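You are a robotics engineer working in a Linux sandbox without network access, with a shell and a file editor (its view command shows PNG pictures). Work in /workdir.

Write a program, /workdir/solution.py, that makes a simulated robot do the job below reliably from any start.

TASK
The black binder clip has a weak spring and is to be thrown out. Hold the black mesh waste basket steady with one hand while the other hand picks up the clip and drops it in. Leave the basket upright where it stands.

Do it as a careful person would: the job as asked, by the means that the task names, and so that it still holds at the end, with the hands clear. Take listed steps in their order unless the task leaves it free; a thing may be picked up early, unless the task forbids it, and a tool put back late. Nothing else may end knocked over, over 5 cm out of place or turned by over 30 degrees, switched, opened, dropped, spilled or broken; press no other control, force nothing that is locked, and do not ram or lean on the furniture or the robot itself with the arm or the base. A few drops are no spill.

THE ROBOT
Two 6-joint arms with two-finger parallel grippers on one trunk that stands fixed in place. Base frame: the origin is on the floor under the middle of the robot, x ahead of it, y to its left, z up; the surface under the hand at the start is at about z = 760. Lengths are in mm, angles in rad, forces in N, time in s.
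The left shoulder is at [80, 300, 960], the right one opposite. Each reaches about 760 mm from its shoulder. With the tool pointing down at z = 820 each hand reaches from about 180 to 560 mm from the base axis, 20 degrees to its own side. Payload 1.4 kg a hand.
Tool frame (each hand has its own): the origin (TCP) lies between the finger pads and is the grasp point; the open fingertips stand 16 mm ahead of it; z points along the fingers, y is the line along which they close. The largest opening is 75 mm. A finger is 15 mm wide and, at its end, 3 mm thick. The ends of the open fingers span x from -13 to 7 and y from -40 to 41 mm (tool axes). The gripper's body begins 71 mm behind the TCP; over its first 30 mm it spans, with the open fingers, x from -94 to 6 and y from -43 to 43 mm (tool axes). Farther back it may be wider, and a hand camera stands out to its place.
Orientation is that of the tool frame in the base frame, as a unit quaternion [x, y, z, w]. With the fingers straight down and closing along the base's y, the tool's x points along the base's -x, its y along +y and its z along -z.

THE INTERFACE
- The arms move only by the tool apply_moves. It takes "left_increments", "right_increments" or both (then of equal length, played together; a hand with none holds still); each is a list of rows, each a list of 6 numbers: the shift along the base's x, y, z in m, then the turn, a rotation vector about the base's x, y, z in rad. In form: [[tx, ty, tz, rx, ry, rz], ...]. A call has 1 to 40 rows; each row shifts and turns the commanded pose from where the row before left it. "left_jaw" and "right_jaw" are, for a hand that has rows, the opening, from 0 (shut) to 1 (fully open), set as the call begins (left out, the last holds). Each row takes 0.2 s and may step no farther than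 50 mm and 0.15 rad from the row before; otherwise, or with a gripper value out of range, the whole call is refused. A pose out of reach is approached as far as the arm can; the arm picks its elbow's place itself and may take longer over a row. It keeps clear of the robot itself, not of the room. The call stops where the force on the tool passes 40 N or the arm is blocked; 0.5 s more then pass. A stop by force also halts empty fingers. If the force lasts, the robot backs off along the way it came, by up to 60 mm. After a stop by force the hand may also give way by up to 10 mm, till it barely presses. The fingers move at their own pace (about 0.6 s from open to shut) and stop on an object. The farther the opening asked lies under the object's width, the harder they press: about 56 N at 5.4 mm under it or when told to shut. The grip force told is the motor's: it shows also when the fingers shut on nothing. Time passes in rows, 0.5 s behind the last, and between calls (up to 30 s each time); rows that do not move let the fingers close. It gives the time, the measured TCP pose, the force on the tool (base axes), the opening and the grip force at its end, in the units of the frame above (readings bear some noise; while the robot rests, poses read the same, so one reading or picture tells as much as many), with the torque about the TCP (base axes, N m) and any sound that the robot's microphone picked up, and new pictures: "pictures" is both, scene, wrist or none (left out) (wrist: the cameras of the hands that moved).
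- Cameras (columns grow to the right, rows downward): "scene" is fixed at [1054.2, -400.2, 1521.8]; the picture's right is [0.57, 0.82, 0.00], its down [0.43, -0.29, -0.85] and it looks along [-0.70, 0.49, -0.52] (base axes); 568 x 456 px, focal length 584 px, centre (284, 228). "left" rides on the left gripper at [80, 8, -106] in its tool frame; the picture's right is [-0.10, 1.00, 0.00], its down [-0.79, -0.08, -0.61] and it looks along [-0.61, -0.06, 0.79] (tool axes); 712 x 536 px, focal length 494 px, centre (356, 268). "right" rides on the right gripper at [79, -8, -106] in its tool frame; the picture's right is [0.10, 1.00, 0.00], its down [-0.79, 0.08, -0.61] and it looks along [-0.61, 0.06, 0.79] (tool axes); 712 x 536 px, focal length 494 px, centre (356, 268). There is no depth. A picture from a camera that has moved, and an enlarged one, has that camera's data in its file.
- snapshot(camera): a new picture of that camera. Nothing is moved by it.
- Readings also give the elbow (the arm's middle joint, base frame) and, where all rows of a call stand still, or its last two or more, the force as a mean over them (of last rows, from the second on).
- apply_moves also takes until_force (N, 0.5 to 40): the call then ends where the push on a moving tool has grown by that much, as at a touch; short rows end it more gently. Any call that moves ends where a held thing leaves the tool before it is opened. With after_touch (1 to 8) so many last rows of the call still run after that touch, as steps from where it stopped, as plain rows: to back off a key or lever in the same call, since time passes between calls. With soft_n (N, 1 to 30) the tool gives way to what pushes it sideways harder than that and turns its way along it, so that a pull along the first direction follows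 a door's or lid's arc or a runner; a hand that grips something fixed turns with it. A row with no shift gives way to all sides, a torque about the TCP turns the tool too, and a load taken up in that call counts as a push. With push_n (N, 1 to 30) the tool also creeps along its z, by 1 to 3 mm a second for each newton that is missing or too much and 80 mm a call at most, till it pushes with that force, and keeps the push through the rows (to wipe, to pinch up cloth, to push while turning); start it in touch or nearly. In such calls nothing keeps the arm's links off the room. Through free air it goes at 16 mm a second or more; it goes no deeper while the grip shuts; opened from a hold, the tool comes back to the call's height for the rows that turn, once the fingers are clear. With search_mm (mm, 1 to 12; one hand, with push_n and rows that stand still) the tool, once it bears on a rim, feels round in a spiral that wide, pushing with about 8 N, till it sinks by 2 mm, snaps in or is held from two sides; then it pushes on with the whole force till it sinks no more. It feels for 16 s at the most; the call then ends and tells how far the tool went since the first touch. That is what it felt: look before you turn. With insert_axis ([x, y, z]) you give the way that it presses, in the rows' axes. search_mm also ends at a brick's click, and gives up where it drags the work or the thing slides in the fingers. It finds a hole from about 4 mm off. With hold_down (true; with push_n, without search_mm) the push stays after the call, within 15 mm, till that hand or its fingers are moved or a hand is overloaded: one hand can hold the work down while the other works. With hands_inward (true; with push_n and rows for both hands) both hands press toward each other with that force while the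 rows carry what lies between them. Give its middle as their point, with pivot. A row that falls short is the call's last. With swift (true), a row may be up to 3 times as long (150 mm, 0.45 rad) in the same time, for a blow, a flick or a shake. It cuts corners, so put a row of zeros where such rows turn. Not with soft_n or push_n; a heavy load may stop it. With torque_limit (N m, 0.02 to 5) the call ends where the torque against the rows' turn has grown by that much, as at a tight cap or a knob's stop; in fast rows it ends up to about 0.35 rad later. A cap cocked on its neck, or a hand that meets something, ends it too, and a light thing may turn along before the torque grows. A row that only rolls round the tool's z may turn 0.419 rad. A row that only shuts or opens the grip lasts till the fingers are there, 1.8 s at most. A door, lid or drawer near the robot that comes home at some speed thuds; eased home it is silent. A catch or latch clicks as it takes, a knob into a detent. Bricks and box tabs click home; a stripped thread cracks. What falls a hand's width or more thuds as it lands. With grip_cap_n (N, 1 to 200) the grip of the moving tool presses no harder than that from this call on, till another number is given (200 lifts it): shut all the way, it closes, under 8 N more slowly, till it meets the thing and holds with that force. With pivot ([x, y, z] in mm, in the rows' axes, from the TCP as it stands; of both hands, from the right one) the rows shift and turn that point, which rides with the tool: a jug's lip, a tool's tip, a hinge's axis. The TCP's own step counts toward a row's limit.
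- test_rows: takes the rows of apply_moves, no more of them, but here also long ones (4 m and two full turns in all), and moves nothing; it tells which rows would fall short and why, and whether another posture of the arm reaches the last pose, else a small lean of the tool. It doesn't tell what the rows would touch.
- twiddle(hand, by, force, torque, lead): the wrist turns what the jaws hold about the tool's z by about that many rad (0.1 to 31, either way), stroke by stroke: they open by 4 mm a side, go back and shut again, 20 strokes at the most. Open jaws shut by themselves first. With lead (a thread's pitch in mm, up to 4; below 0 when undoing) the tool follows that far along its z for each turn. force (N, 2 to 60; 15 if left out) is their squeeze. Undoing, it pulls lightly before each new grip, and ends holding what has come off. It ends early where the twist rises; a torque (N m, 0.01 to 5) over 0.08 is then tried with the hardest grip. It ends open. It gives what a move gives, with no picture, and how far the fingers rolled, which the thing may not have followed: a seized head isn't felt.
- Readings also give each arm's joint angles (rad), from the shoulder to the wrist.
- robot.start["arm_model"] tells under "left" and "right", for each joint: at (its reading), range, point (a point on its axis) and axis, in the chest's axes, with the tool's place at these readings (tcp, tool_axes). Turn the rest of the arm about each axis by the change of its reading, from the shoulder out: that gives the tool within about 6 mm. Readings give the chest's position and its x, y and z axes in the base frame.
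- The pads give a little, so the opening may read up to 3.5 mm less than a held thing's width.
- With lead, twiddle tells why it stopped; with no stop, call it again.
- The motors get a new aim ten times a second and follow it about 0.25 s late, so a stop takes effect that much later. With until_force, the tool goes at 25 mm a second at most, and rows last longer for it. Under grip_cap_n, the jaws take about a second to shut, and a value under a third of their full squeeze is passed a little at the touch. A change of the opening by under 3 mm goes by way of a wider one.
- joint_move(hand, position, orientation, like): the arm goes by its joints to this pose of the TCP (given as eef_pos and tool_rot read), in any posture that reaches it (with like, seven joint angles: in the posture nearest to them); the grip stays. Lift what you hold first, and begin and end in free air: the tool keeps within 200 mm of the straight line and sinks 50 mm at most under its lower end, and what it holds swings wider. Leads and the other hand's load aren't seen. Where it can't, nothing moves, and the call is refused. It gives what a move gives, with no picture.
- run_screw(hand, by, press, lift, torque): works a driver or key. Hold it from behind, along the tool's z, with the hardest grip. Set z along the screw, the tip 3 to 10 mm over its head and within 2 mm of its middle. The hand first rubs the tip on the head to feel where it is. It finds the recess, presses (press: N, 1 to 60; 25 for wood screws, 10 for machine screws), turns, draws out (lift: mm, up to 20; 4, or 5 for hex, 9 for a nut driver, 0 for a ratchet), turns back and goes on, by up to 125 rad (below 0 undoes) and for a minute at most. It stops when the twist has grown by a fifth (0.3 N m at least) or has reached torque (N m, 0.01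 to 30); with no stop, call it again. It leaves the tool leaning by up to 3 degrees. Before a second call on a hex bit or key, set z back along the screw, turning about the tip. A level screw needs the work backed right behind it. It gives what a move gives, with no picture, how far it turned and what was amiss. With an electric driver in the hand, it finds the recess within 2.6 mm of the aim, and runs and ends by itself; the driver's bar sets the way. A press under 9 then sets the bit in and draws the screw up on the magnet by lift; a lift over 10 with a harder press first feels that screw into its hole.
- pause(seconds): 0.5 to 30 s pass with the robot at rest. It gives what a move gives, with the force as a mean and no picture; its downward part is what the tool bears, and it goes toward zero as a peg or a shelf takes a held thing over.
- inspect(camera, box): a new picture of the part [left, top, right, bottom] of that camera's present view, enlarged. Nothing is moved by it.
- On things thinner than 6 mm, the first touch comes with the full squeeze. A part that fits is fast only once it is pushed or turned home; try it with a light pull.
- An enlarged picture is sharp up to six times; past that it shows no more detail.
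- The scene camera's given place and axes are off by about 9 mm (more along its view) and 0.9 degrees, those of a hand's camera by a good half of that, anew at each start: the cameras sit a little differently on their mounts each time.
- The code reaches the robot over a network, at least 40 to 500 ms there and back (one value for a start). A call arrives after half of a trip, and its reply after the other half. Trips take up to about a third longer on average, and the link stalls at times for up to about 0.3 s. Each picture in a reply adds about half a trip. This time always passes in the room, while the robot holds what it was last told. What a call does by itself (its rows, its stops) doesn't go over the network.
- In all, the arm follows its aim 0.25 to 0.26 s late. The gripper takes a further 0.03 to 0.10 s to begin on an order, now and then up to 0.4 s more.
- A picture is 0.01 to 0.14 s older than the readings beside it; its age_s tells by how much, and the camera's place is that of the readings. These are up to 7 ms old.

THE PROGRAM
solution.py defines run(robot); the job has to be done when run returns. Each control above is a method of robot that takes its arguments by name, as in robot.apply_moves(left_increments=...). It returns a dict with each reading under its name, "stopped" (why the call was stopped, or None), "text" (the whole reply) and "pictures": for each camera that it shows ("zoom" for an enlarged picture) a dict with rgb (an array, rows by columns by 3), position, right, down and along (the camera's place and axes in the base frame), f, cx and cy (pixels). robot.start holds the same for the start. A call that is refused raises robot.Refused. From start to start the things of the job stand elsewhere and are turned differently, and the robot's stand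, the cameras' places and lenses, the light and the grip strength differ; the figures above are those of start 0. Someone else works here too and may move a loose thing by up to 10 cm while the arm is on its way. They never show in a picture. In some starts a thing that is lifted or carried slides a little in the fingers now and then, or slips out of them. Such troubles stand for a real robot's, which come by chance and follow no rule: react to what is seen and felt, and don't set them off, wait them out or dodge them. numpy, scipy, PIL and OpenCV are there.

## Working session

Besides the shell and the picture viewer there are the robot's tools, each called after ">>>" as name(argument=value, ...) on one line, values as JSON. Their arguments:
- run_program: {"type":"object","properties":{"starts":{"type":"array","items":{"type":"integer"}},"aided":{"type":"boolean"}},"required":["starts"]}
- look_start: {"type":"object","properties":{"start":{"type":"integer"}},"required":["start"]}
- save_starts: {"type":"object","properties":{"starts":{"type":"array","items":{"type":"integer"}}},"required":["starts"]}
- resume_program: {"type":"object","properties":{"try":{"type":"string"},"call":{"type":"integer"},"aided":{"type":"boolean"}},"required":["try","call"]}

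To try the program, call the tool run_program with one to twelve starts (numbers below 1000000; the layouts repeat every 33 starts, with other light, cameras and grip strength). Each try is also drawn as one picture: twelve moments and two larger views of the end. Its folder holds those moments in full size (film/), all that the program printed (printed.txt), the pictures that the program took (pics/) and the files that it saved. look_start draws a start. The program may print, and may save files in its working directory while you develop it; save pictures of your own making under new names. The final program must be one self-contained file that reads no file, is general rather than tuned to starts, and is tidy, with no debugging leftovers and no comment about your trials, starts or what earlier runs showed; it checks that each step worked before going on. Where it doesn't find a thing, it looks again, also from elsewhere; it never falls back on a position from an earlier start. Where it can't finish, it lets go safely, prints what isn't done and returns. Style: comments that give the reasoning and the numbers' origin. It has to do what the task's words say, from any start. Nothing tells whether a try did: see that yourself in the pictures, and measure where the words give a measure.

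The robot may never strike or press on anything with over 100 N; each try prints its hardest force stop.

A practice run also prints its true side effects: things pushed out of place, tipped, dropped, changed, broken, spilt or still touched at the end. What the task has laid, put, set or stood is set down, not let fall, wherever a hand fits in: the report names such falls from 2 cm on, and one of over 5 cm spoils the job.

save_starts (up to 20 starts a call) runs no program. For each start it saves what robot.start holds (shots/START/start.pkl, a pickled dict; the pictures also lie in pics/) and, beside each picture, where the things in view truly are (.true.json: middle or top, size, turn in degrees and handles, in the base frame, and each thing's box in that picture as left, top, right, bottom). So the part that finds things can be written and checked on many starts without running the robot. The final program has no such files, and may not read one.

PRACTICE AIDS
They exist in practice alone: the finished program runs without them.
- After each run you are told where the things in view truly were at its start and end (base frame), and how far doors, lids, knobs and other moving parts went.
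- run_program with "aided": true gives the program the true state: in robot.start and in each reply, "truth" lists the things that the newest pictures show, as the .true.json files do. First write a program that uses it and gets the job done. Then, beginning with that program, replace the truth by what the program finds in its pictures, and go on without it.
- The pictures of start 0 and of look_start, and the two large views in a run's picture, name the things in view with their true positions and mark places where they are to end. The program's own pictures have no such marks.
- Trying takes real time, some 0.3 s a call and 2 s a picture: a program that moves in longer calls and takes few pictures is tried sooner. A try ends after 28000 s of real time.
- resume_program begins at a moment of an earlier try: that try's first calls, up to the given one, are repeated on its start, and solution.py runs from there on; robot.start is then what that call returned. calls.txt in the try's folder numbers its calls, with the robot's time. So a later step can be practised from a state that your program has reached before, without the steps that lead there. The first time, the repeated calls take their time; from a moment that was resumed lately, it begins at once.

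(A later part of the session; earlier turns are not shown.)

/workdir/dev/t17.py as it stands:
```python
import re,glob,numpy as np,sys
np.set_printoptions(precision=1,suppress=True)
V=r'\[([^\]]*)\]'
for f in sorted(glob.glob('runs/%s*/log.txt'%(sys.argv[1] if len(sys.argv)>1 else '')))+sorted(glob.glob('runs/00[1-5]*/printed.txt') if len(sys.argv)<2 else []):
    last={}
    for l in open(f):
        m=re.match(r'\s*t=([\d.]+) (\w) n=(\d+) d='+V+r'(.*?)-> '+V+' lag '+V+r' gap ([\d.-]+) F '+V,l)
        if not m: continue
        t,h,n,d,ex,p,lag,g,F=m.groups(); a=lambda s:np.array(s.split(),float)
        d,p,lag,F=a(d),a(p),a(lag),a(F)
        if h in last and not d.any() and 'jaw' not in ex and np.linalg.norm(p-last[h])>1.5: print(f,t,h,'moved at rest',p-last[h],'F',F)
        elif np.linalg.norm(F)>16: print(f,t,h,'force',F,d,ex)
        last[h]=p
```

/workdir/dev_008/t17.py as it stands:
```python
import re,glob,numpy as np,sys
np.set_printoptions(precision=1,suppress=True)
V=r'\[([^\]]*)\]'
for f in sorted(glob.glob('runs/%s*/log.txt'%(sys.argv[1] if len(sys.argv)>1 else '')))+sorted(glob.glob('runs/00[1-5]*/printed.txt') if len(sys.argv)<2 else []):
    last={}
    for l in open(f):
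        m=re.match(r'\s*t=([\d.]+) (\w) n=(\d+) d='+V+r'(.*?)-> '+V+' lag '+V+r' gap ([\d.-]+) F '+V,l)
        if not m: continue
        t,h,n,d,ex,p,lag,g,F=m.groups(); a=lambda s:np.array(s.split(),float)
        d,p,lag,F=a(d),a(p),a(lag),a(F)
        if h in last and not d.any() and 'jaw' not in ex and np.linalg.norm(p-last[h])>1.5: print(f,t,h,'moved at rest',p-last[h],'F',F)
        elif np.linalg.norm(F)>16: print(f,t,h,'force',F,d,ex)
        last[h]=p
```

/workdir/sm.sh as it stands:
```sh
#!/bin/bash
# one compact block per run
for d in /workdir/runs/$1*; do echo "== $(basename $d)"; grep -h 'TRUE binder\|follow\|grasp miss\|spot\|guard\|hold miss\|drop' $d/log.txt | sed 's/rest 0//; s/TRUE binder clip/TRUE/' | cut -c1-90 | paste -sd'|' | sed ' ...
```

```bash
cd /workdir && cp solution.py good_013.py && for s in 44 47 49 116; do ./sm.sh 013_start$s; done; python3 dev/t17.py 013; grep -h 'guard' runs/013*/log.txt | wc -l; grep -h '^  t=' runs/013*/log.txt | grep -i 'reach\|stop\|block' | cut -c1-200
```

```text
== 013_start44
 TRUE [568.0, 76.0, 771.0] -49.0 0|spot None 0.79 #0 [549.6 77.2 758.8] yaw 311 q 0.76|hold miss [-0.1 -1. 0. ]|follow [ 9.2 -21.6 6.7] #4 [558.8 55.6 765.5] yaw 312 q 0.79| TRUE [561.0, 25.0, 771.0] -45.0 0|follow [ 6.1 -10.9 3.4] #5 [564.9 44.7 768.9] yaw 312 q 0.03|spot left 0.51 #6 [551.6 4.3 771.2] yaw 316 q 0.56|follow [ 5.2 3.3 -5.8] #7 [556.8 7.6 765.4] yaw 316 q 0.80|follow [-5. 0.2 1.5] #8 [551.8 7.8 766.9] yaw 315 q 0.71|follow [-0.8 0.7 -2.1] #9 [551. 8.5 764.8] yaw 316 q 0.62|grasp miss across -4.4 along 0.9 height 3.7|drop [-40. 40. 20.] room 40 cost 3.2
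  t=97.4 l n=4 d=[0. 0. 0.] jaw=1.0 -> [ 486.6 -135.5 1076.7]   ['heard: thud']
== 013_start47
 TRUE [618.0, 202.0, 771.0] -142.0 0|spot None 0.81 #0 [605.2 213.9 765.5] yaw 219 q 0.80|hold miss [ 0.1 -0.7 0. ]|follow [ 2.9 2.6 -7.7] #4 [608.1 216.5 757.8] yaw 219 q 0.82| TRUE [675.0, 197.0, 771.0] -149.0 0|follow [-0.6 1.4 0. ] #5 [607.4 218. 757.9] yaw 222 q 0.19|spot left 0.80 #6 [664.3 216.8 759.5] yaw 213 q 0.83|follow [ 3.2 -1.8 -2.4] #7 [667.6 215. 757.1] yaw 218 q 0.81|follow [-1.6 -8.1 2.6] #8 [666. 206.9 759.7] yaw 213 q 0.80|follow [ 2.6 -2.2 -2.2] #9 [668.6 204.7 757.5] yaw 216 q 0.75|grasp miss across 0.4 along 2.5 height 3.0|drop [-40. 20. 20.] room 42 cost 2.0
  t=75.4 l n=4 d=[0. 0. 0.] jaw=1.0 -> [ 526.6  -15.5 1071.1]   ['heard: thud']
== 013_start49
 TRUE [522.0, 226.0, 771.0] -45.0 0|spot None 0.65 #0 [385. 173.9 763.1] yaw 135 q 0.42|spot None 0.61 #1 [116.2 -86.8 764.9] yaw 339 q 0.38|spot None 0.60 #2 [ 635.7 -353.7 764.3] yaw 134 q 0.45|spot left 0.84 #3 [502.3 213.4 757.8] yaw 313 q 0.83|hold miss [ 0.5 -2.6 -2. ]|follow [5.1 3.2 4.5] #7 [507.5 216.6 762.3] yaw 312 q 0.79| TRUE [495.0, 175.0, 771.0] -46.0 0|follow [-0.7 1.4 0.1] #8 [506.8 217.9 762.4] yaw 312 q -0.00|spot None 0.61 #9 [116.8 -82.8 764.8] yaw 4 q 0.38|spot None 0.60 #10 [ 635.3 -354.5 762.9] yaw 136 q 0.45|spot None 0.58 #11 [227.7 19.8 761.9] yaw 197 q 0.48|spot left 0.68 #12 [469.8 168.7 757.9] yaw 312 q 0.63|follow [ 8.4 -5.1 6.3] #13 [478.2 163.7 764.2] yaw 310 q 0.81|follow [ 5. 1.3 -2.5] #14 [483.1 164.9 761.7] yaw 310 q 0.77|follow [ 0.3 -0.5 0.3] #15 [483.4 164.4 762. ] yaw 311 q 0.85|grasp miss across -0.0 along 0.1 height 1.1|drop [-20. 20. 20.] room 42 cost 0.9
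  t=99.8 l n=4 d=[0. 0. 0.] jaw=1.0 -> [ 430.5  -16.6 1070.3]   ['heard: thud']
== 013_start116
 TRUE [590.0, 32.0, 771.0] -135.0 1|spot None 0.81 #0 [586.4 56.2 761.3] yaw 224 q 0.66|hold miss [0. 0. 0.]|follow [ -7.7 -15.3 9.6] #8 [578.8 40.9 770.9] yaw 223 q 0.75|follow [-1. -3.4 -2.4] #9 [577.8 37.5 768.6] yaw 223 q 0.75|follow [-1.3 -0.2 -1.9] #10 [576.5 37.3 766.7] yaw 225 q 0.61|grasp miss across 1.0 along 0.3 height 2.3|drop [-40. 40. 40.] room 41 cost 3.9
  t=113.6 l n=4 d=[0. 0. 0.] jaw=1.0 -> [ 474.1 -198.3 1085.7]   ['heard: thud']
runs/013_start52/log.txt 39.6 l moved at rest [ 0.5 -1.6 -0.3] F [-4.8  3.1 -1.3]
0
```

```bash
cd /workdir && ls && wc -l dev/*.py && cat b.sh build.sh && cat dev/a_head.py dev/dbg.py dev/b_arm.py
```

```text
__pycache__
b.sh
build.sh
dev
dev_008
good_013.py
lg.sh
mm.py
mont.py
pics
runs
shots
sm.sh
solution.py
start0
summ.py
    60 dev/a_head.py
   171 dev/b_arm.py
   144 dev/c_poses.py
   141 dev/d_view.py
    36 dev/dbg.py
    98 dev/e1_basket.py
   123 dev/e2_clip.py
   178 dev/e_old.py
   178 dev/e_things.py
   127 dev/f_hand.py
   320 dev/g_job.py
    34 dev/lib.py
     9 dev/show.py
    10 dev/t1.py
    19 dev/t10.py
    25 dev/t11.py
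    34 dev/t12.py
     5 dev/t13.py
    37 dev/t14.py
    13 dev/t15.py
    10 dev/t16.py
    13 dev/t17.py
    14 dev/t18.py
    15 dev/t19.py
     8 dev/t2.py
    17 dev/t3.py
    18 dev/t4.py
    24 dev/t5.py
    32 dev/t6.py
     8 dev/t7.py
    15 dev/t8.py
     5 dev/t9.py
    11 dev/util.py
    42 dev/x_aided.py
  1994 total
#!/bin/bash
/workdir/build.sh a_head dbg b_arm c_poses d_view e1_basket e2_clip f_hand g_job
#!/bin/bash
# usage: build.sh part...   (debug build)
cd /workdir/dev; for f in "$@"; do cat $f.py; echo; echo; done > ../solution.py; python3 -m py_compile ../solution.py
"""Hold the mesh waste basket by its rim with one hand; pick up the binder clip
with the other and drop it in.

The scene camera tells roughly where both things are. The joints are soft, so
the last centimetres are steered by each hand's own camera, which is first
calibrated on the fingertips that it sees. Lengths are in mm, angles in rad.
"""
from collections import namedtuple
from functools import partial
from itertools import product

import cv2
import numpy as np
from scipy import ndimage
from scipy.spatial.transform import Rotation, Slerp

UP = np.array([0.0, 0.0, 1.0])

# The surface is given as z = 760; both things stand on a 3 mm mat.
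DESK_Z = 763.0

# The basket, measured in enlarged pictures: a mesh cone under a solid band.
BASKET_HEIGHT = 290.0
RIM_RADIUS = 130.0
FOOT_RADIUS = 108.0
RIM_Z = DESK_Z + BASKET_HEIGHT

MAX_GAP = 75.0


class Trouble(Exception):
    """A step failed in a way that the program cannot put right."""


def unit(v):
    return v / np.linalg.norm(v, axis=-1, keepdims=True)


def level(azimuth):
    """Horizontal unit vectors at these azimuths."""
    azimuth = np.asarray(azimuth, float)
    return np.stack([np.cos(azimuth), np.sin(azimuth), np.zeros_like(azimuth)], -1)


def grid(*axes):
    """Every combination of the axes' values, as one flat array per axis."""
    return [a.ravel() for a in np.meshgrid(*axes, indexing="ij")]


def tool_axes(closing, tilt, cant=0.0):
    """Tool orientations whose fingers close along the azimuth `closing`.

    The fingers point down, then swing by `tilt` about the closing line, away
    from the camera's side; `cant` raises one end of the closing line.
    """
    tilt, cant = np.asarray(tilt)[..., None], np.asarray(cant)[..., None]
    y = level(closing) * np.cos(cant) + UP * np.sin(cant)
    down = level(closing) * np.sin(cant) - UP * np.cos(cant)
    z = down * np.cos(tilt) + level(np.asarray(closing) - np.pi / 2) * np.sin(tilt)
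    return np.stack([np.cross(y, z), y, z], -1)
import pickle,builtins
_log=open('log.txt','w')
def log(*a): builtins.print(*a,file=_log); _log.flush()
INFO={}; CROPS=[]; VIEWS=[]
np.set_printoptions(precision=1,suppress=True,linewidth=170)
def dbg_call(h,rows,opt):
    r=h.reply
    extra=' '.join(f"{k[-3:]}={v if isinstance(v,str) else round(v,2)}" for k,v in opt.items() if "incr" not in k)
    snd=[l for l in r['text'].split('\n') if not l.startswith(('left_','right_','chest','time_s','left joints','right joints','truth'))]
    log(f"  t={r['time_s']} {h.name[0]} n={len(rows)} d={rows[:,:3].sum(0)*1e3} {extra} -> {h.tcp} lag {h.aim[0]-h.tcp} gap {h.gap} F {h.force} {r['stopped'] or ''} {snd or ''}")
def dbg_seen(r):
    for o in r.get('truth',[]):
        if o['name'] in('binder clip','waste paper basket','computer mouse'):
            k=(o['centre'],o.get('yaw'),o.get('tilt'))
            if INFO.get(o['name'])!=k: INFO[o['name']]=k; log('  TRUE',o['name'],*k)
def dbg_gam(im): return np.clip((im/255.)**0.65*255,0,255).astype(np.uint8)
def dbg_add(im,txt):
    im=cv2.resize(im,(400,300),interpolation=cv2.INTER_AREA); cv2.putText(im,f'{len(CROPS)} {txt}',(3,18),0,.6,(255,0,0),2); CROPS.append(im); dbg_end()
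def dbg_clip(v,c):
    im=dbg_gam(v.picture['rgb'])
    for P,n,w in clip_outline(v,np.r_[c.spot,c.yaw,INFO['clip lean']][None],c.rest):
        for p,ww in zip(P[0],w[0]):
            if ww>0 and np.abs(p).max()<3000: cv2.circle(im,tuple(np.round(p).astype(int)),2,(255,255,0),-1)
    VIEWS.append(('clip',v.picture,v.position,tuple(c))); dbg_add(im,f'{c.quality:.2f}')
    return f'#{len(CROPS)-1} {c.spot} yaw {np.degrees(c.yaw):.0f} rest {c.rest} q {c.quality:.2f}'
def dbg_rim(s,rim):
    v,tcp=s; im=dbg_gam(v.picture['rgb']); T=leaning(INFO['lean'][None])
    for P,n,w in band_outline(v,(tcp+T[0]@(rim-tcp))[None],T,128)[0]:
        for p,ww in zip(P[0],w[0]):
            if ww>0: cv2.circle(im,tuple(np.round(p).astype(int)),3,(255,255,0),-1)
    VIEWS.append(('rim',v.picture,v.position,tcp,rim)); dbg_add(im,'rim')
def dbg_end():
    if not CROPS: return
    n=4; C=CROPS+[CROPS[0]*0]*(-len(CROPS)%n)
    cv2.imwrite('fits.png',np.vstack([np.hstack(C[i:i+n]) for i in range(0,len(C),n)])[...,::-1])
    pickle.dump(VIEWS,open('views.pkl','wb'))
# ---------------------------------------------------------------- kinematics

class Arm:
    """Closed-form kinematics of one arm, built from the robot's own arm model.

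    A posture is six angles: the azimuth of the arm's plane, the downward pitch
    of the upper arm, of the forearm and of the wrist link in that plane, the
    tool's bend out of the plane, and its roll.
    """

    def __init__(self, model, chest):
        joints = [0, 1, 3, 4, 5, 6]          # the third of the seven readings is a dummy
        point = np.array(model["point"])[joints] + chest
        axis = np.array(model["axis"])[joints]
        tcp = np.array(model["tcp"]) + chest
        axes = np.array(model["tool_axes"]).T
        wrist = point[4] + axis[4] * ((point[5] - point[4]) @ axis[4])
        self.foot = np.append(point[0, :2], point[1, 2])
        self.shoulder_offset = np.linalg.norm(point[1] - self.foot)
        self.links = np.linalg.norm(np.diff([*point[1:4], wrist], axis=0), axis=1)
        self.wrist_in_tool = axes.T @ (wrist - tcp)

        # Carry each joint's range over to the posture's own angles.
        posture = self.solve(tcp, axes)[0]
        side = level(posture[0] + np.pi / 2)
        own_axis = [UP, side, side, side, self.frames(posture)[3], axes[:, 2]]
        sense = np.sign(np.sum(axis * own_axis, axis=1))
        travel = np.array(model["range"])[joints] - np.array(model["at"])[joints, None]
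        self.limits = np.sort(self.joints(posture)[:, None] + sense[:, None] * travel, axis=1)

    @staticmethod
    def joints(posture):
        """Each joint's own angle: pitches count from the link before."""
        angles = np.array(posture)
        angles[..., 2:4] = np.diff(posture[..., 1:4], axis=-1)
        return angles

    def margin(self, posture):
        """How far the nearest joint is from its end."""
        angles = self.joints(posture)
        return np.minimum(angles - self.limits[:, 0], self.limits[:, 1] - angles).min(-1)

    def frames(self, posture):
        """Elbow, forearm's end, wrist, the bend joint's axis, TCP and tool axes."""
        out, side = level(posture[..., 0]), level(posture[..., 0] + np.pi / 2)
        cos, sin = np.cos(posture)[..., None], np.sin(posture)[..., None]
        upper, fore, last = (out * cos[..., i, :] - UP * sin[..., i, :] for i in (1, 2, 3))
        elbow = self.foot + out * self.shoulder_offset + upper * self.links[0]
        end = elbow + fore * self.links[1]
        wrist = end + last * self.links[2]
        front = np.cross(last, side)
        z = last * cos[..., 4, :] + side * sin[..., 4, :]
        x = -front * cos[..., 5, :] - np.cross(z, front) * sin[..., 5, :]
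        axes = np.stack([x, np.cross(z, x), z], -1)
        return elbow, end, wrist, front, wrist - axes @ self.wrist_in_tool, axes

    def solve(self, tcp, axes):
        """Elbow-up postures for these poses, and the reach that is left over."""
        wrist = tcp + axes @ self.wrist_in_tool - self.foot
        azimuth = np.arctan2(wrist[..., 1], wrist[..., 0])
        out, side = level(azimuth), level(azimuth + np.pi / 2)
        x, z = axes[..., 0], axes[..., 2]
        pitch = np.arctan2(-z[..., 2], np.sum(z * out, -1))
        bend = np.arcsin(np.clip(np.sum(z * side, -1), -1, 1))
        front = out * np.sin(pitch)[..., None] + UP * np.cos(pitch)[..., None]
        roll = np.arctan2(-np.sum(x * np.cross(z, front), -1), -np.sum(x * front, -1))
        a, b, c = self.links
        ahead = np.sum(wrist * out, -1) - self.shoulder_offset - c * np.cos(pitch)
        above = wrist[..., 2] + c * np.sin(pitch)
        span = np.hypot(ahead, above)
        line = np.arctan2(-above, ahead)
        upper = line - np.arccos(np.clip((a * a + span ** 2 - b * b) / (2 * a * span), -1, 1))
        fore = line + np.arccos(np.clip((b * b + span ** 2 - a * a) / (2 * b * span), -1, 1))
        return np.stack([azimuth, upper, fore, pitch, bend, roll], -1), a + b - span

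    def balls(self, posture, gap):
        """Centres and radii of balls that cover the hand and the arm.

        The first six are the fingers. Sizes are from the robot's description
        and from pictures of it, rounded up.
        """
        elbow, end, wrist, front, tcp, axes = self.frames(posture)
        half = gap / 2
        hand = np.array(
            [[-1, s * (half + 2), 8, 8] for s in (-1, 1)]
            + [[-11, s * (half + 5), -18, 19] for s in (-1, 1)]
            + [[-22, s * (half + 12), -48, 31] for s in (-1, 1)]
            + [[x, y, -76, 22] for x in (-20, -74) for y in (-28, 28)]        # slide
            + [[-43, 0, -110, 36], [-43, 0, -155, 36]]                        # motors
            + [[40, 0, -110, 14], [87, 0, -116, 24]])                         # camera
        centres = tcp[..., None, :] + np.einsum("...ij,kj->...ki", axes, hand[:, :3])
        links = [wrist + 70 * front] + [end + t * (elbow - end) for t in (0, 0.25, 0.5, 0.75, 1)]
        radii = np.concatenate([hand[:, 3], [45, 48, 42, 42, 42, 52]])
        return np.concatenate([centres, np.stack(links, -2)], -2), radii


# ------------------------------------------------------------ room and paths

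def basket_distance(points, rim):
    """Distance of points from the basket's wall; `rim` is the middle of its mouth."""
    offset = points - rim
    outward = np.hypot(offset[..., 0], offset[..., 1]) - RIM_RADIUS
    wall = np.array([FOOT_RADIUS - RIM_RADIUS, -BASKET_HEIGHT])
    along = np.clip((outward * wall[0] + offset[..., 2] * wall[1]) / (wall @ wall), 0, 1)
    return np.hypot(outward - along * wall[0], offset[..., 2] - along * wall[1])


def trunk_distance(points):
    """Distance from the beam that carries the shoulders (measured in pictures)."""
    outside = np.abs(points - [55.0, 0.0, 850.0]) - [120.0, 415.0, 45.0]
    return np.linalg.norm(np.maximum(outside, 0), axis=-1)


def clearance(centres, radii, rim, other_arm, floor):
    """Free space round each ball: to the basket, trunk, other arm and a floor height."""
    other_centres, other_radii = other_arm
    squares = ((centres ** 2).sum(-1)[..., None] + (other_centres ** 2).sum(-1)
               - 2 * centres @ other_centres.T)
    to_arm = (np.sqrt(np.maximum(squares, 0)) - other_radii).min(-1)
    nearest = np.minimum.reduce([basket_distance(centres, rim), trunk_distance(centres),
                                 to_arm, centres[..., 2] - floor])
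    return nearest - radii


def near_line(room, start, goal):
    """Narrow a measure of room to a lane along the line from start to goal, seen from above.

    That line stays over the desk, where a clip that slips can be fetched again.
    """
    way = (goal - start)[:2]

    def lane(centres, radii):
        offset = centres[..., :2, :2].mean(-2) - start[:2]
        aside = offset - np.clip(offset @ way / (way @ way + 1), 0, 1)[..., None] * way
        return np.minimum(room(centres, radii), 65 - 0.3 * np.linalg.norm(aside, axis=-1)[..., None])

    return lane


def curve(start, knots, goal, samples):
    """Postures along cubic Bezier curves; `knots` holds the two inner control points."""
    t = np.linspace(0, 1, samples)[:, None]
    return ((1 - t) ** 3 * start + 3 * t * (1 - t) ** 2 * knots[..., :1, :]
            + 3 * t * t * (1 - t) * knots[..., 1:, :] + t ** 3 * goal)


def plan_path(arm, start, goal, gap, room):
    """A short, smooth path of postures that keeps away from what `room` measures.

    The control points are found by the cross-entropy method. 55 mm is the room
    sought: the scene camera's error and the arm's sag together, with some over.
    """
    def cost(knots):
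        postures = curve(start, knots, goal, 28)
        centres, radii = arm.balls(postures, gap)
        step = np.linalg.norm(np.diff(centres, axis=1), axis=-1).mean(-1)
        tight = np.maximum(0, 55 - room(centres, radii).min(-1)) / 15
        strain = np.maximum(0, 0.12 - arm.margin(postures)) / 0.02
        stretch = np.maximum(0, 0.3 - arm.joints(postures)[..., 2]) / 0.05
        weight = 1 + tight ** 3 + strain ** 2 + stretch ** 2
        return (step * (weight[:, 1:] + weight[:, :-1])).sum(-1)

    random = np.random.default_rng(0)
    best = start + np.array([[1 / 3], [2 / 3]]) * (goal - start)
    mean, spread = best, np.full(best.shape, min(0.45, np.abs(goal - start).max()))
    for _ in range(14):
        knots = mean + spread * random.standard_normal((160, *best.shape))
        knots[0], knots[1] = best, mean
        elite = knots[np.argsort(cost(knots))[:16]]
        best, mean, spread = elite[0], elite.mean(0), 0.75 * elite.std(0) + 0.25 * spread
    return curve(start, best, goal, 200)
```

```bash
cd /workdir && cat dev/g_job.py
```

```text
# ------------------------------------------------------------------- the job

# Fit qualities that count as a find: true fits score 0.4 to 0.65 for the rim
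# and 0.6 to 0.9 for the clip; clutter stays under the limits.
RIM_FOUND = 0.27
CLIP_FOUND = 0.55
CLIP_FOLLOWED = 0.45
CLIP_GLIMPSED = 0.33         # from desk level, partly behind a finger; the bare desk scores under 0.2

# Shut on nothing, the fingers read 0; on the rim about 7, on the clip 13 to 33.
EMPTY_GAP = 3.0


class Job:
    """The steps of the job, and what is known of the two things."""

    def __init__(self, robot):
        self.robot = robot
        self.hands = [Hand(robot, "left"), Hand(robot, "right")]
        self.picker, self.holder = self.hands
        self.rim = self.scene_rim = self.clip = None
        self.clip_has_fallen = False

    def others(self, hand):
        return next(other for other in self.hands if other is not hand).balls()

    def room(self, hand):
        """The measure of free space for a hand's paths; the floor clears low things on the desk."""
        return partial(clearance, rim=self.rim, other_arm=self.others(hand), floor=DESK_Z + 15)

    def scene(self):
        reply = self.robot.snapshot(camera="scene")
        dbg_seen(reply) #DBG
        return View(reply["pictures"]["scene"])

    # Finding things

    def find_basket(self):
        """Search the space ahead of the robot. Where that fails, an arm may be in the way."""
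        for hand in None, *self.hands:
            if hand:
                hand.go_straight(hand.tcp + [-70, 0.3 * hand.tcp[1], 40])
            self.scene_rim, quality = find_basket(self.scene(), [500, 0], 400)
            log('basket', self.scene_rim, f'{quality:.2f}') #DBG
            if quality > RIM_FOUND:
                self.rim = self.scene_rim
                return
        raise Trouble("the basket is not to be seen")

    def basket_has_moved(self):
        """Compare with the last scene picture, in which the camera's errors were the same."""
        rim, quality = find_basket(self.scene(), self.scene_rim, 130)
        log('basket again', rim - self.scene_rim, f'{quality:.2f}') #DBG
        if quality < RIM_FOUND or np.linalg.norm((rim - self.scene_rim)[:2]) < 14:
            return False
        self.rim = self.scene_rim = rim
        return True

    def spot_clip(self, hand, centre, radius):
        """Search with a hand's camera (None: the scene camera), enlarging the likeliest spots."""
        rests = range(len(RESTS)) if self.clip_has_fallen else [0]

        def fit(view, spot):
            return max((fit_clip(view, spot, 6, ANY_YAW, rest) for rest in rests), key=quality_of)

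        view = hand.look() if hand else self.scene()
        guesses = [fit(view, spot) for spot in dark_spots(view, centre, radius, 14)]
        finds = []
        for guess in sorted(guesses, key=quality_of, reverse=True)[:3]:
            if guess.quality < 0.4:
                break
            reply = self.robot.inspect(camera=hand.name if hand else "scene", box=view.box(guess.spot, 65))
            zoom = (hand.corrected if hand else View)(reply["pictures"]["zoom"])
            finds.append(fit(zoom, guess.spot))
            log('spot', hand and hand.name, f'{guess.quality:.2f}', dbg_clip(zoom, finds[-1])) #DBG
            if finds[-1].quality > CLIP_FOUND + 0.07:
                break
        return max((find for find in finds if find.quality > CLIP_FOUND), key=quality_of, default=None)

    def survey(self, hand, place):
        """Search the desk round `place` from over it."""
        pose = choose_survey(hand.arm, place, self.rim, self.others(hand))
        if not pose:
            return None
        hand.go_round(*pose, self.room(hand), gap=MAX_GAP)
        return self.spot_clip(hand, place, 200)

    def find_clip(self, hands, places):
        """Look with the scene camera, then with `hands` from over each of `places`."""
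        self.clip = self.spot_clip(None, self.rim, 450)
        for place, hand in product(places, hands):
            if self.clip:
                return
            if len(hands) == 1 or (place[1] >= self.rim[1]) == (hand.name == "left"):
                self.clip = self.survey(hand, place) or self.spot_clip(None, self.rim, 450)
        if not self.clip:
            raise Trouble("the clip is not to be seen")

    def round_basket(self):
        """Places on the desk round the basket, leaving out the far side."""
        return list(self.rim - UP * BASKET_HEIGHT + 260 * level(np.radians([90, 135, 45, -90, -135, -45])))

    def find_clip_again(self):
        last = np.append(self.clip.spot[:2], DESK_Z)
        self.clip = self.spot_clip(self.picker, last, 150)
        if not self.clip:
            self.find_clip([self.picker], [last, *self.round_basket()])

    def follow_clip(self, doubt, least_quality=CLIP_FOLLOWED):
        """Renew the clip's place from the picking hand's camera; False if it is not there."""
        view = self.picker.look()
        dbg_seen(self.picker.reply) #DBG
        clip = fit_clip(view, self.clip.spot, doubt, [self.clip.yaw], self.clip.rest)
        log('follow', clip.spot - self.clip.spot, dbg_clip(view, clip)) #DBG
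        if clip.quality > least_quality:
            self.clip = clip
        return clip.quality > least_quality

    # Holding the basket

    def try_hold(self):
        hand = self.holder
        azimuth, axes = choose_hold(hand.arm, self.rim, self.clip.spot, self.others(hand))

        def grip_point():
            return self.rim + level(azimuth) * HOLD_RADIUS - UP * HOLD_DEPTH

        sightings = []

        def rim_is_there():
            if self.basket_has_moved():
                return False
            sightings.append((hand.look(), hand.tcp))
            rim, quality = fit_rim(sightings[-2:], self.rim)
            log('rim', rim, rim - self.rim, f'{quality:.2f}', np.degrees(INFO['lean'])); dbg_rim(sightings[-1], rim) #DBG
            if quality > RIM_FOUND:
                self.rim = rim
            return True

        if hand.go_round(grip_point() + UP * HOLD_HOVER, axes, self.room(hand), gap=MAX_GAP) or not rim_is_there():
            return False
        if hand.go_straight(grip_point() + UP * HOLD_HOVER / 2, axes) or not rim_is_there():
            return False
        hand.sink(grip_point(), axes)
        if not rim_is_there():
            return False
        # Centred on the wall, the fingers do not drag the basket as they shut.
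        miss = grip_point() - hand.tcp
        miss = level(azimuth) * (miss @ level(azimuth)) + UP * min(miss[2], 0)
        log('hold miss', miss) #DBG
        if np.linalg.norm(miss) > 4:
            hand.sink(hand.tcp + miss, axes)
        hand.set_gap(0, grip_cap_n=15)
        if self.basket_is_held():
            hand.go_straight(hand.tcp - UP * 9)       # 2 to 3 N on the soft arm keep the basket down
        return self.basket_is_held()

    def basket_is_held(self):
        """The band is 6.5 mm thick; fingers that meet it askew stay wider."""
        return EMPTY_GAP < self.holder.gap < 22

    def hold_basket(self):
        for _ in range(4):
            if self.try_hold():
                return
            self.release_basket()
        raise Trouble("the rim could not be gripped")

    def keep_hold(self):
        """Every reply tells of both hands: take the rim again if it has been lost."""
        self.holder.read(self.picker.reply)
        if not self.basket_is_held():
            self.release_basket()
            self.hold_basket()

    def release_basket(self):
        hand = self.holder
        hand.set_gap(MAX_GAP)
        depth = self.rim[2] + HOLD_HOVER - HOLD_DEPTH - hand.tcp[2]
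        if depth > 10:
            hand.rise(depth)

    # Picking up the clip

    def plan_grasp(self):
        hand = self.picker
        return choose_grasp(hand.arm, hand.axes, self.clip, self.rim, self.others(hand))

    def face_clip(self):
        """Bring the hand's camera before the clip. Returns the grasp, or None if the clip is gone."""
        hand = self.picker
        axes, gap = self.plan_grasp()
        for doubt in 15, 8, 8:
            expected = self.clip.spot
            tcp = look_point(grasp_point(expected, axes, gap), axes)
            if hand.go_round(tcp, axes, self.room(hand), gap=gap) or not self.follow_clip(doubt):
                return None
            axes, gap = self.plan_grasp()
            turn = Rotation.from_matrix(axes @ hand.axes.T).magnitude()
            if np.linalg.norm(self.clip.spot - expected) < 35 and turn < 0.3:
                return axes, gap
        return None

    def try_pick(self):
        """Pinch the clip's body, once the camera shows it between the fingers."""
        hand = self.picker
        grasp = self.face_clip()
        if not grasp:
            return False
        axes, gap = grasp
        for _ in range(3):
            hover = grasp_point(self.clip.spot, axes, gap) + UP * CLIP_HOVER
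            if hand.go_straight(hover, axes, gap=gap) or not self.follow_clip(6):
                return False
            hand.sink(grasp_point(self.clip.spot, axes, gap), axes)
            if not self.follow_clip(4, CLIP_GLIMPSED):
                return False
            miss = hand.tcp - grasp_point(self.clip.spot, hand.axes, gap)
            across = unit(hand.axes[:, 1] * [1, 1, 0])
            log(f'grasp miss across {miss @ across:.1f} along {miss @ np.cross(UP, across):.1f} height {miss[2]:.1f}') #DBG
            # A finger that stands on the body is 15 mm too high.
            if abs(miss @ across) < 12 and abs(miss @ np.cross(UP, across)) < 7 and miss[2] < 9:
                return self.pinch()
            hand.rise(CLIP_HOVER)
        return False

    def pinch(self):
        """Shut the picking hand with its full force; True if something is in it."""
        self.picker.set_gap(0, grip_cap_n=200)
        return self.picker.gap > EMPTY_GAP

    def back_off(self):
        """Take a low hand back the way it came: straight up, then back along its fingers."""
        hand = self.picker
        if hand.tcp[2] < DESK_Z + 90:
            # 12 mm more, since friction leaves a rising arm short.
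            hover = np.append(hand.tcp[:2], max(hand.tcp[2], DESK_Z + CLIP_HOVER + 27))
            way = np.array([hand.tcp, hover, hover - 15 * UP - 85 * hand.axes[:, 2]])
            hand.trace(way, np.array(3 * [hand.axes]), pace=14)

    # Dropping it in

    def carry(self):
        """Bring the clip over the basket's mouth; False if it slips out on the way."""
        hand = self.picker
        picked = hand.tcp, hand.axes
        self.back_off()
        for _ in range(3):
            if not self.pinch():
                return False
            self.keep_hold()
            tcp, axes = choose_drop(hand.arm, self.rim, self.others(hand))
            stopped = hand.go_round(tcp, axes, near_line(self.room(hand), hand.tcp, tcp))
            if not stopped and self.over_mouth():
                return self.pinch()
        if self.pinch():
            hand.go_round(look_point(*picked), picked[1], self.room(hand))
            hand.go_straight(picked[0] + UP * CLIP_HOVER, picked[1])
            hand.sink(*picked)
            raise Trouble("the way to the basket is blocked")
        return False

    def over_mouth(self):
        return np.linalg.norm((self.picker.tcp - self.rim)[:2]) < RIM_RADIUS - 40

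    def let_fall(self):
        """Open over the mouth; True once the clip is heard to land. A roll frees it if it hangs."""
        hand = self.picker
        roll = np.append([0, 0, 0], 0.12 * hand.axes[:, 2])
        for rows in np.zeros((4, 6)), [roll, -roll, -roll, roll, 0 * roll]:
            hand.play(rows, MAX_GAP)
            if "thud" in hand.reply["text"]:
                return True
        return False

    def throw_out_clip(self):
        for attempt in range(8):
            if attempt and attempt % 2 == 0:          # what failed twice is seen from elsewhere first
                self.clip = self.survey(self.picker, self.clip.spot) or self.clip
            if self.try_pick():
                self.clip_has_fallen = True
                if self.carry():
                    self.keep_hold()
                    if self.let_fall():
                        return
            if self.picker.gap < 45:
                self.picker.set_gap(45)
            self.back_off()
            self.find_clip_again()
        raise Trouble("the clip could not be brought into the basket")

    def withdraw(self):
        if self.picker.gap < 45:
            self.picker.set_gap(45)
        self.back_off()
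        for hand in self.picker, self.holder:
            if hand is self.holder:
                self.release_basket()
            hand.go_straight(choose_retreat(hand.arm, hand.tcp, hand.axes, self.rim, self.others(hand)))


def quality_of(clip):
    return clip.quality


def run(robot):
    job = Job(robot)
    try:
        job.find_basket()
        job.find_clip(job.hands, job.round_basket())
        if job.clip.spot[1] < job.rim[1]:         # each hand works on its own side
            job.picker, job.holder = job.holder, job.picker
        job.hold_basket()
        job.throw_out_clip()
        print("The clip is in the basket.")
    except Trouble as trouble:
        print("Not done: the clip is not in the basket, because", trouble)
    if job.rim is not None:
        job.withdraw()
    dbg_end() #DBG
```

```bash
cd /workdir && cat dev/f_hand.py dev/c_poses.py
```

```text
# -------------------------------------------------------------------- motion

class Hand:
    """One hand: its latest readings and the ways to move it."""

    def __init__(self, robot, name):
        self.robot, self.name = robot, name
        self.arm = Arm(robot.start["arm_model"][name], np.array(robot.start["chest position"]))
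        self.read(robot.start)
        self.aim = self.tcp.copy(), Rotation.from_matrix(self.axes)      # the commanded pose
        self.sightings = [(View(robot.start["pictures"][name]), self.tcp, self.axes, self.gap)]
        self.camera_shift = None

    def read(self, reply):
        self.reply = reply
        self.tcp = np.array(reply[self.name + "_eef_pos"], float)
        self.axes = Rotation.from_quat(reply[self.name + "_tool_rot"]).as_matrix()
        self.gap = reply[self.name + "_finger_gap"]
        self.force = np.array(reply[self.name + "_contact_force"], float) #DBG

    def posture(self):
        return self.arm.solve(self.tcp, self.axes)[0]

    def balls(self):
        return self.arm.balls(self.posture(), self.gap)

    def play(self, rows, gap=None, **options):
        """Run rows (mm and rad); returns why they were stopped, or None."""
        rows = np.array(rows, float)
        for row in rows:
            turn = Rotation.from_rotvec(row[3:]) * self.aim[1]
            # A straight elbow lets the hand sag, so the command stays 5 mm inside the reach.
            posture, spare = self.arm.solve(self.aim[0] + row[:3], turn.as_matrix())
            row[:3] -= level(posture[0]) * np.clip(5 - spare, 0, 15)
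            if spare < 5: log('  guard', f'{spare:.1f}') #DBG
            self.aim = self.aim[0] + row[:3], turn
        rows[:, :3] /= 1000
        if gap is not None:
            options[self.name + "_jaw"] = gap / MAX_GAP
        for first in range(0, len(rows), 40):
            options[self.name + "_increments"] = rows[first:first + 40].tolist()
            self.read(self.robot.apply_moves(**options))
            dbg_call(self, rows[first:first + 40], options) #DBG
            if self.reply["stopped"]:
                self.aim = self.tcp.copy(), Rotation.from_matrix(self.axes)
                return self.reply["stopped"]
        return None

    def set_gap(self, gap, **options):
        return self.play(np.zeros((3, 6)), gap, **options)

    def trace(self, points, axes, pace, **options):
        """Move through a dense list of poses at about `pace` mm a row, easing in and out."""
        turns = Rotation.from_matrix(axes)
        # A turn of 1 rad counts as 330 mm, so a row of 33 mm turns by 0.1 rad at most.
        steps = np.maximum(np.linalg.norm(np.diff(points, axis=0), axis=1),
                           330 * (turns[1:] * turns[:-1].inv()).magnitude())
        way = np.append(0, np.cumsum(steps + 1e-9))
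        count = int(np.ceil(way[-1] / pace)) + 2
        speed = np.minimum(np.minimum(np.arange(count), np.arange(count)[::-1]) + 1, 3)
        marks = np.append(0, np.cumsum(speed)) / speed.sum() * way[-1]
        index = np.interp(marks, way, np.arange(len(way)))
        points = np.stack([np.interp(marks, way, points[:, i]) for i in range(3)], -1)
        turns = Slerp(np.arange(len(way)), turns)(index)
        rows = np.hstack([np.diff(points, axis=0), (turns[1:] * turns[:-1].inv()).as_rotvec()])
        return self.play(np.vstack([rows, np.zeros(6)]), **options)

    def go_straight(self, tcp, axes=None, pace=20, **options):
        axes = self.axes if axes is None else axes
        return self.trace(np.array([self.tcp, tcp]), np.array([self.axes, axes]), pace, **options)

    def go_round(self, tcp, axes, room, pace=28, **options):
        """Move to a pose along a planned path that keeps clear of the room."""
        path = plan_path(self.arm, self.posture(), self.arm.solve(tcp, axes)[0], self.gap, room)
        points, turns = self.arm.frames(path)[4:]
        # The command starts where the last one ended, not where the tool came to rest.
        fade = np.linspace(1, 0, len(path))[:, None]
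        twist = (self.aim[1] * Rotation.from_matrix(self.axes).inv()).as_rotvec()
        points = points + fade * (self.aim[0] - self.tcp)
        turns = Rotation.from_rotvec(fade * twist).as_matrix() @ turns
        return self.trace(points, turns, pace, **options)

    def sink(self, tcp, axes):
        """Come down on a pose from above.

        Friction leaves the soft arm up to 14 mm short, so it is nudged on till
        it reads the height. It creeps in jumps of up to 7 mm; where 9 mm of
        nudges bring nothing, it stands on something and the push is taken off.
        """
        if self.go_straight(tcp, axes, pace=10):
            return
        unspent = 0
        for _ in range(8):
            miss, height = tcp - self.tcp, self.tcp[2]
            if miss[2] > -1.5 or unspent > 9:
                break
            step = np.clip(miss[2], -8, -3)
            aside = np.clip(miss[:2] / 2, -5, 5) * (unspent < 2)
            if self.play([[*aside, step, 0, 0, 0], np.zeros(6)]):
                return
            unspent = max(0, unspent - step - (height - self.tcp[2]))
        if unspent > 1:
            self.play([[0, 0, unspent, 0, 0, 0]])

    def rise(self, height):
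        """Lift straight up; turning round from a descent takes up to 20 mm more of command."""
        goal = self.tcp + UP * height
        stopped = self.go_straight(goal, pace=14)
        if not stopped and goal[2] - self.tcp[2] > 8:
            stopped = self.go_straight(goal, pace=14)
        return stopped

    def look(self):
        """A new view from the hand's camera. The first three also serve to calibrate it."""
        self.play(np.zeros((1, 6)), pictures="wrist")
        picture = self.reply["pictures"][self.name]
        if len(self.sightings) < 3:
            self.sightings.append((View(picture), self.tcp, self.axes, self.gap))
            self.camera_shift = find_camera_shift(self.sightings)[0]
            log(self.name, 'shift', self.camera_shift) #DBG
        return self.corrected(picture)

    def corrected(self, picture):
        view = View(picture)
        view.position += self.axes @ self.camera_shift
        mask_hand(view, self.tcp, self.axes, self.gap)
        return view
# ------------------------------------------------------------ choice of poses

# The rim is pinched at the middle of its band, 10 mm under its top.
HOLD_RADIUS = 126.5
HOLD_DEPTH = 10.0
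HOLD_HOVER = 80.0

# Over the clip the fingertips stay well above its 17 mm while the camera checks.
CLIP_HOVER = 35.0


def shortfall(value, wanted, scale):
    """Penalty that grows with the square of what `value` lacks."""
    return (np.maximum(0, wanted - value) / scale) ** 2


def reach_cost(arm, tcp, axes):
    """Postures for these poses and a cost for being near the arm's limits.

    Some reach and joint travel must be left for the corrections by camera, and
    in the last few mm of its reach the elbow is too straight to hold the hand.
    """
    posture, spare = arm.solve(tcp, axes)
    margin = arm.margin(posture)
    cost = shortfall(spare, 25, 10) + shortfall(spare, 15, 3) + shortfall(margin, 0.2, 0.08)
    return posture, np.where((spare > 6) & (margin > 0.03), cost, np.inf)


def choose_hold(arm, rim, clip, other_arm):
    """Where and how to pinch the rim: its azimuth round the basket and the tool's axes.

    The fingers close across the wall and lean along it, as the wrist cannot
    point straight down at this height. The side away from the clip is best.
    """
    azimuth, tilt, sense = grid(np.radians(np.arange(0, 360, 4)),
                                np.radians(np.arange(10, 71, 5)), [0, 1])
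    axes = tool_axes(azimuth + np.pi * sense, tilt)
    tcp = rim + level(azimuth) * HOLD_RADIUS - UP * HOLD_DEPTH
    posture, cost = reach_cost(arm, tcp, axes)
    cost += reach_cost(arm, tcp + UP * HOLD_HOVER, axes)[1]
    room = clearance(*arm.balls(posture, MAX_GAP), rim, other_arm, DESK_Z)
    cost += shortfall(room[:, 6:].min(-1), 25, 8) + (tilt / 0.7) ** 2 + (posture[:, 4] / 0.5) ** 2
    cost += 1.5 * level(azimuth) @ unit((clip - rim) * [1, 1, 0])
    best = np.argmin(cost)
    if not np.isfinite(cost[best]):
        raise Trouble("the basket's rim is out of reach")
    return azimuth[best], axes[best]


def grasp_point(spot, axes, gap):
    """The TCP that pinches the body over `spot`, with the lowest fingertip 1 mm over the desk.

    The ends of the fingers stand 16 mm ahead of the TCP and span x = -4.4 to 6.7.
    The pinch is centred 5 mm behind them.
    """
    x, y, z = np.moveaxis(axes[..., 2, :], -1, 0)
    lowest = np.minimum(-4.4 * x, 6.7 * x) - np.abs(y) * gap / 2 + 16 * z
    return spot - 11 * axes[..., 2] * [1, 1, 0] + UP * (1 - lowest)[..., None]


def look_point(grasp, axes):
    """A TCP short of the grasp, from which the hand's camera sees the clip.

    It then shows just over the fingertips, 60 mm from the picture's upper edge.
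    """
    return grasp + axes @ [25, 0, -120]


def choose_grasp(arm, present_axes, clip, rim, other_arm):
    """Tool axes and opening for pinching the clip across its two ends.

    Far from the shoulder the tool has to lean, and may have to close askew;
    the light clip then turns square as the fingers meet it.
    """
    skew, sense, tilt, cant = grid(np.radians(np.arange(-35, 36, 5)), [0, 1],
                                   np.radians(np.arange(-39, 55, 3)),
                                   np.radians(np.arange(-15, 16, 3)))
    axes = tool_axes(clip.yaw + skew + np.pi * sense, tilt, cant)
    # The body is 22 mm long; 11 mm spare at each side take up the arm's lag.
    gaps = RESTS[clip.rest][2] * np.cos(skew) + 22 * np.abs(np.sin(skew)) + 22
    cost = (skew / 0.25) ** 2 + (cant / 0.11) ** 2 + (tilt / 0.6) ** 2
    cost -= 0.5 * axes[..., 1] @ present_axes[:, 1]          # of two equal ways, the nearer
    grasp = grasp_point(clip.spot, axes, gaps)
    for tcp in look_point(grasp, axes), grasp + UP * CLIP_HOVER, grasp:
        posture, strain = reach_cost(arm, tcp, axes)
        centres, radii = arm.balls(posture, 60)
        room = clearance(centres, radii, rim, other_arm, -np.inf).min(-1)
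        cost += 0.5 * (strain + shortfall(room, 35, 8))
        cost[room < 4] = np.inf
    height = (centres[..., 2] - radii - clip.spot[2])[:, 6:].min(-1)
    cost += shortfall(height, 35, 20) + shortfall(height, 8, 4)
    cost[height < -4] = np.inf                               # the balls are 4 mm oversize
    best = np.argmin(cost)
    log('grasp', np.degrees([skew[best],tilt[best],cant[best]]), f'room {room[best]:.0f} height {height[best]:.0f} spare {arm.solve(grasp[best],axes[best])[1]:.0f} cost {cost[best]:.1f}') #DBG
    if not np.isfinite(cost[best]):
        raise Trouble("the clip lies where the hand cannot reach it")
    return axes[best], gaps[best]


def choose_survey(arm, target, rim, other_arm):
    """A pose from which the hand's camera overlooks the desk round `target`, or None."""
    closing, tilt, far = grid(np.radians(np.arange(0, 360, 15)), np.radians(np.arange(-30, 46, 15)),
                              [290, 340, 390])
    axes = tool_axes(closing, tilt)
    # The target shows above the fingertips, on a line 24 degrees off the tool's z.
    eye = target - far[:, None] * (axes @ [-np.sin(0.42), 0, np.cos(0.42)])
    tcp = eye - axes @ [80, 0, -106]
    posture, cost = reach_cost(arm, tcp, axes)
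    room = clearance(*arm.balls(posture, MAX_GAP), rim, other_arm, DESK_Z + 70).min(-1)
    sight = basket_distance(eye + np.linspace(0, 1, 12)[:, None, None] * (target - eye), rim).min(0)
    cost += shortfall(room, 50, 8) + shortfall(sight, 50, 15) + (tilt / 0.4) ** 2 + ((far - 390) / 80) ** 2
    cost[room < 25] = np.inf
    best = np.argmin(cost)
    return (tcp[best], axes[best]) if np.isfinite(cost[best]) else None


def choose_drop(arm, rim, other_arm):
    """A pose low over the basket's mouth, with the closing line level so the clip falls free."""
    steps = np.arange(-60, 61, 20)
    dx, dy, rise, closing, tilt = grid(steps, steps, np.arange(0, 161, 20),
                                       np.radians(np.arange(0, 360, 20)),
                                       np.radians(np.arange(20, 81, 10)))
    tcp = rim + np.stack([dx, dy, rise], -1)
    axes = tool_axes(closing, tilt)
    posture, cost = reach_cost(arm, tcp, axes)
    usable = np.isfinite(cost) & (np.hypot(dx, dy) < 75)
    if not usable.any():
        raise Trouble("the basket's mouth is out of reach")
    tcp, axes, posture, cost = tcp[usable], axes[usable], posture[usable], cost[usable]
    room = clearance(*arm.balls(posture, 50), rim, other_arm, DESK_Z).min(-1)
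    cost += shortfall(room, 40, 8) + (posture[:, 4] / 0.5) ** 2 + (1 + axes[:, 2, 2]) ** 2 * 2
    cost += (((tcp - rim) / [35, 35, 60]) ** 2).sum(-1)
    best = np.argmin(cost)
    log('drop', tcp[best] - rim, f'room {room[best]:.0f} cost {cost[best]:.1f}') #DBG
    return tcp[best], axes[best]


def choose_retreat(arm, tcp, axes, rim, other_arm):
    """A TCP, up and toward the robot, that leaves a hand's width round the hand."""
    shifts = np.stack(grid(np.arange(-120, 1, 30), np.arange(-120, 121, 30), np.arange(0, 91, 30)), -1)
    posture, cost = reach_cost(arm, tcp + shifts, np.broadcast_to(axes, (len(shifts), 3, 3)))
    room = clearance(*arm.balls(posture, MAX_GAP), rim, other_arm, DESK_Z).min(-1)
    cost += shortfall(room, 100, 15) + ((shifts / 100) ** 2).sum(-1)
    return tcp + shifts[np.argmin(cost)] if np.isfinite(cost).any() else tcp
```

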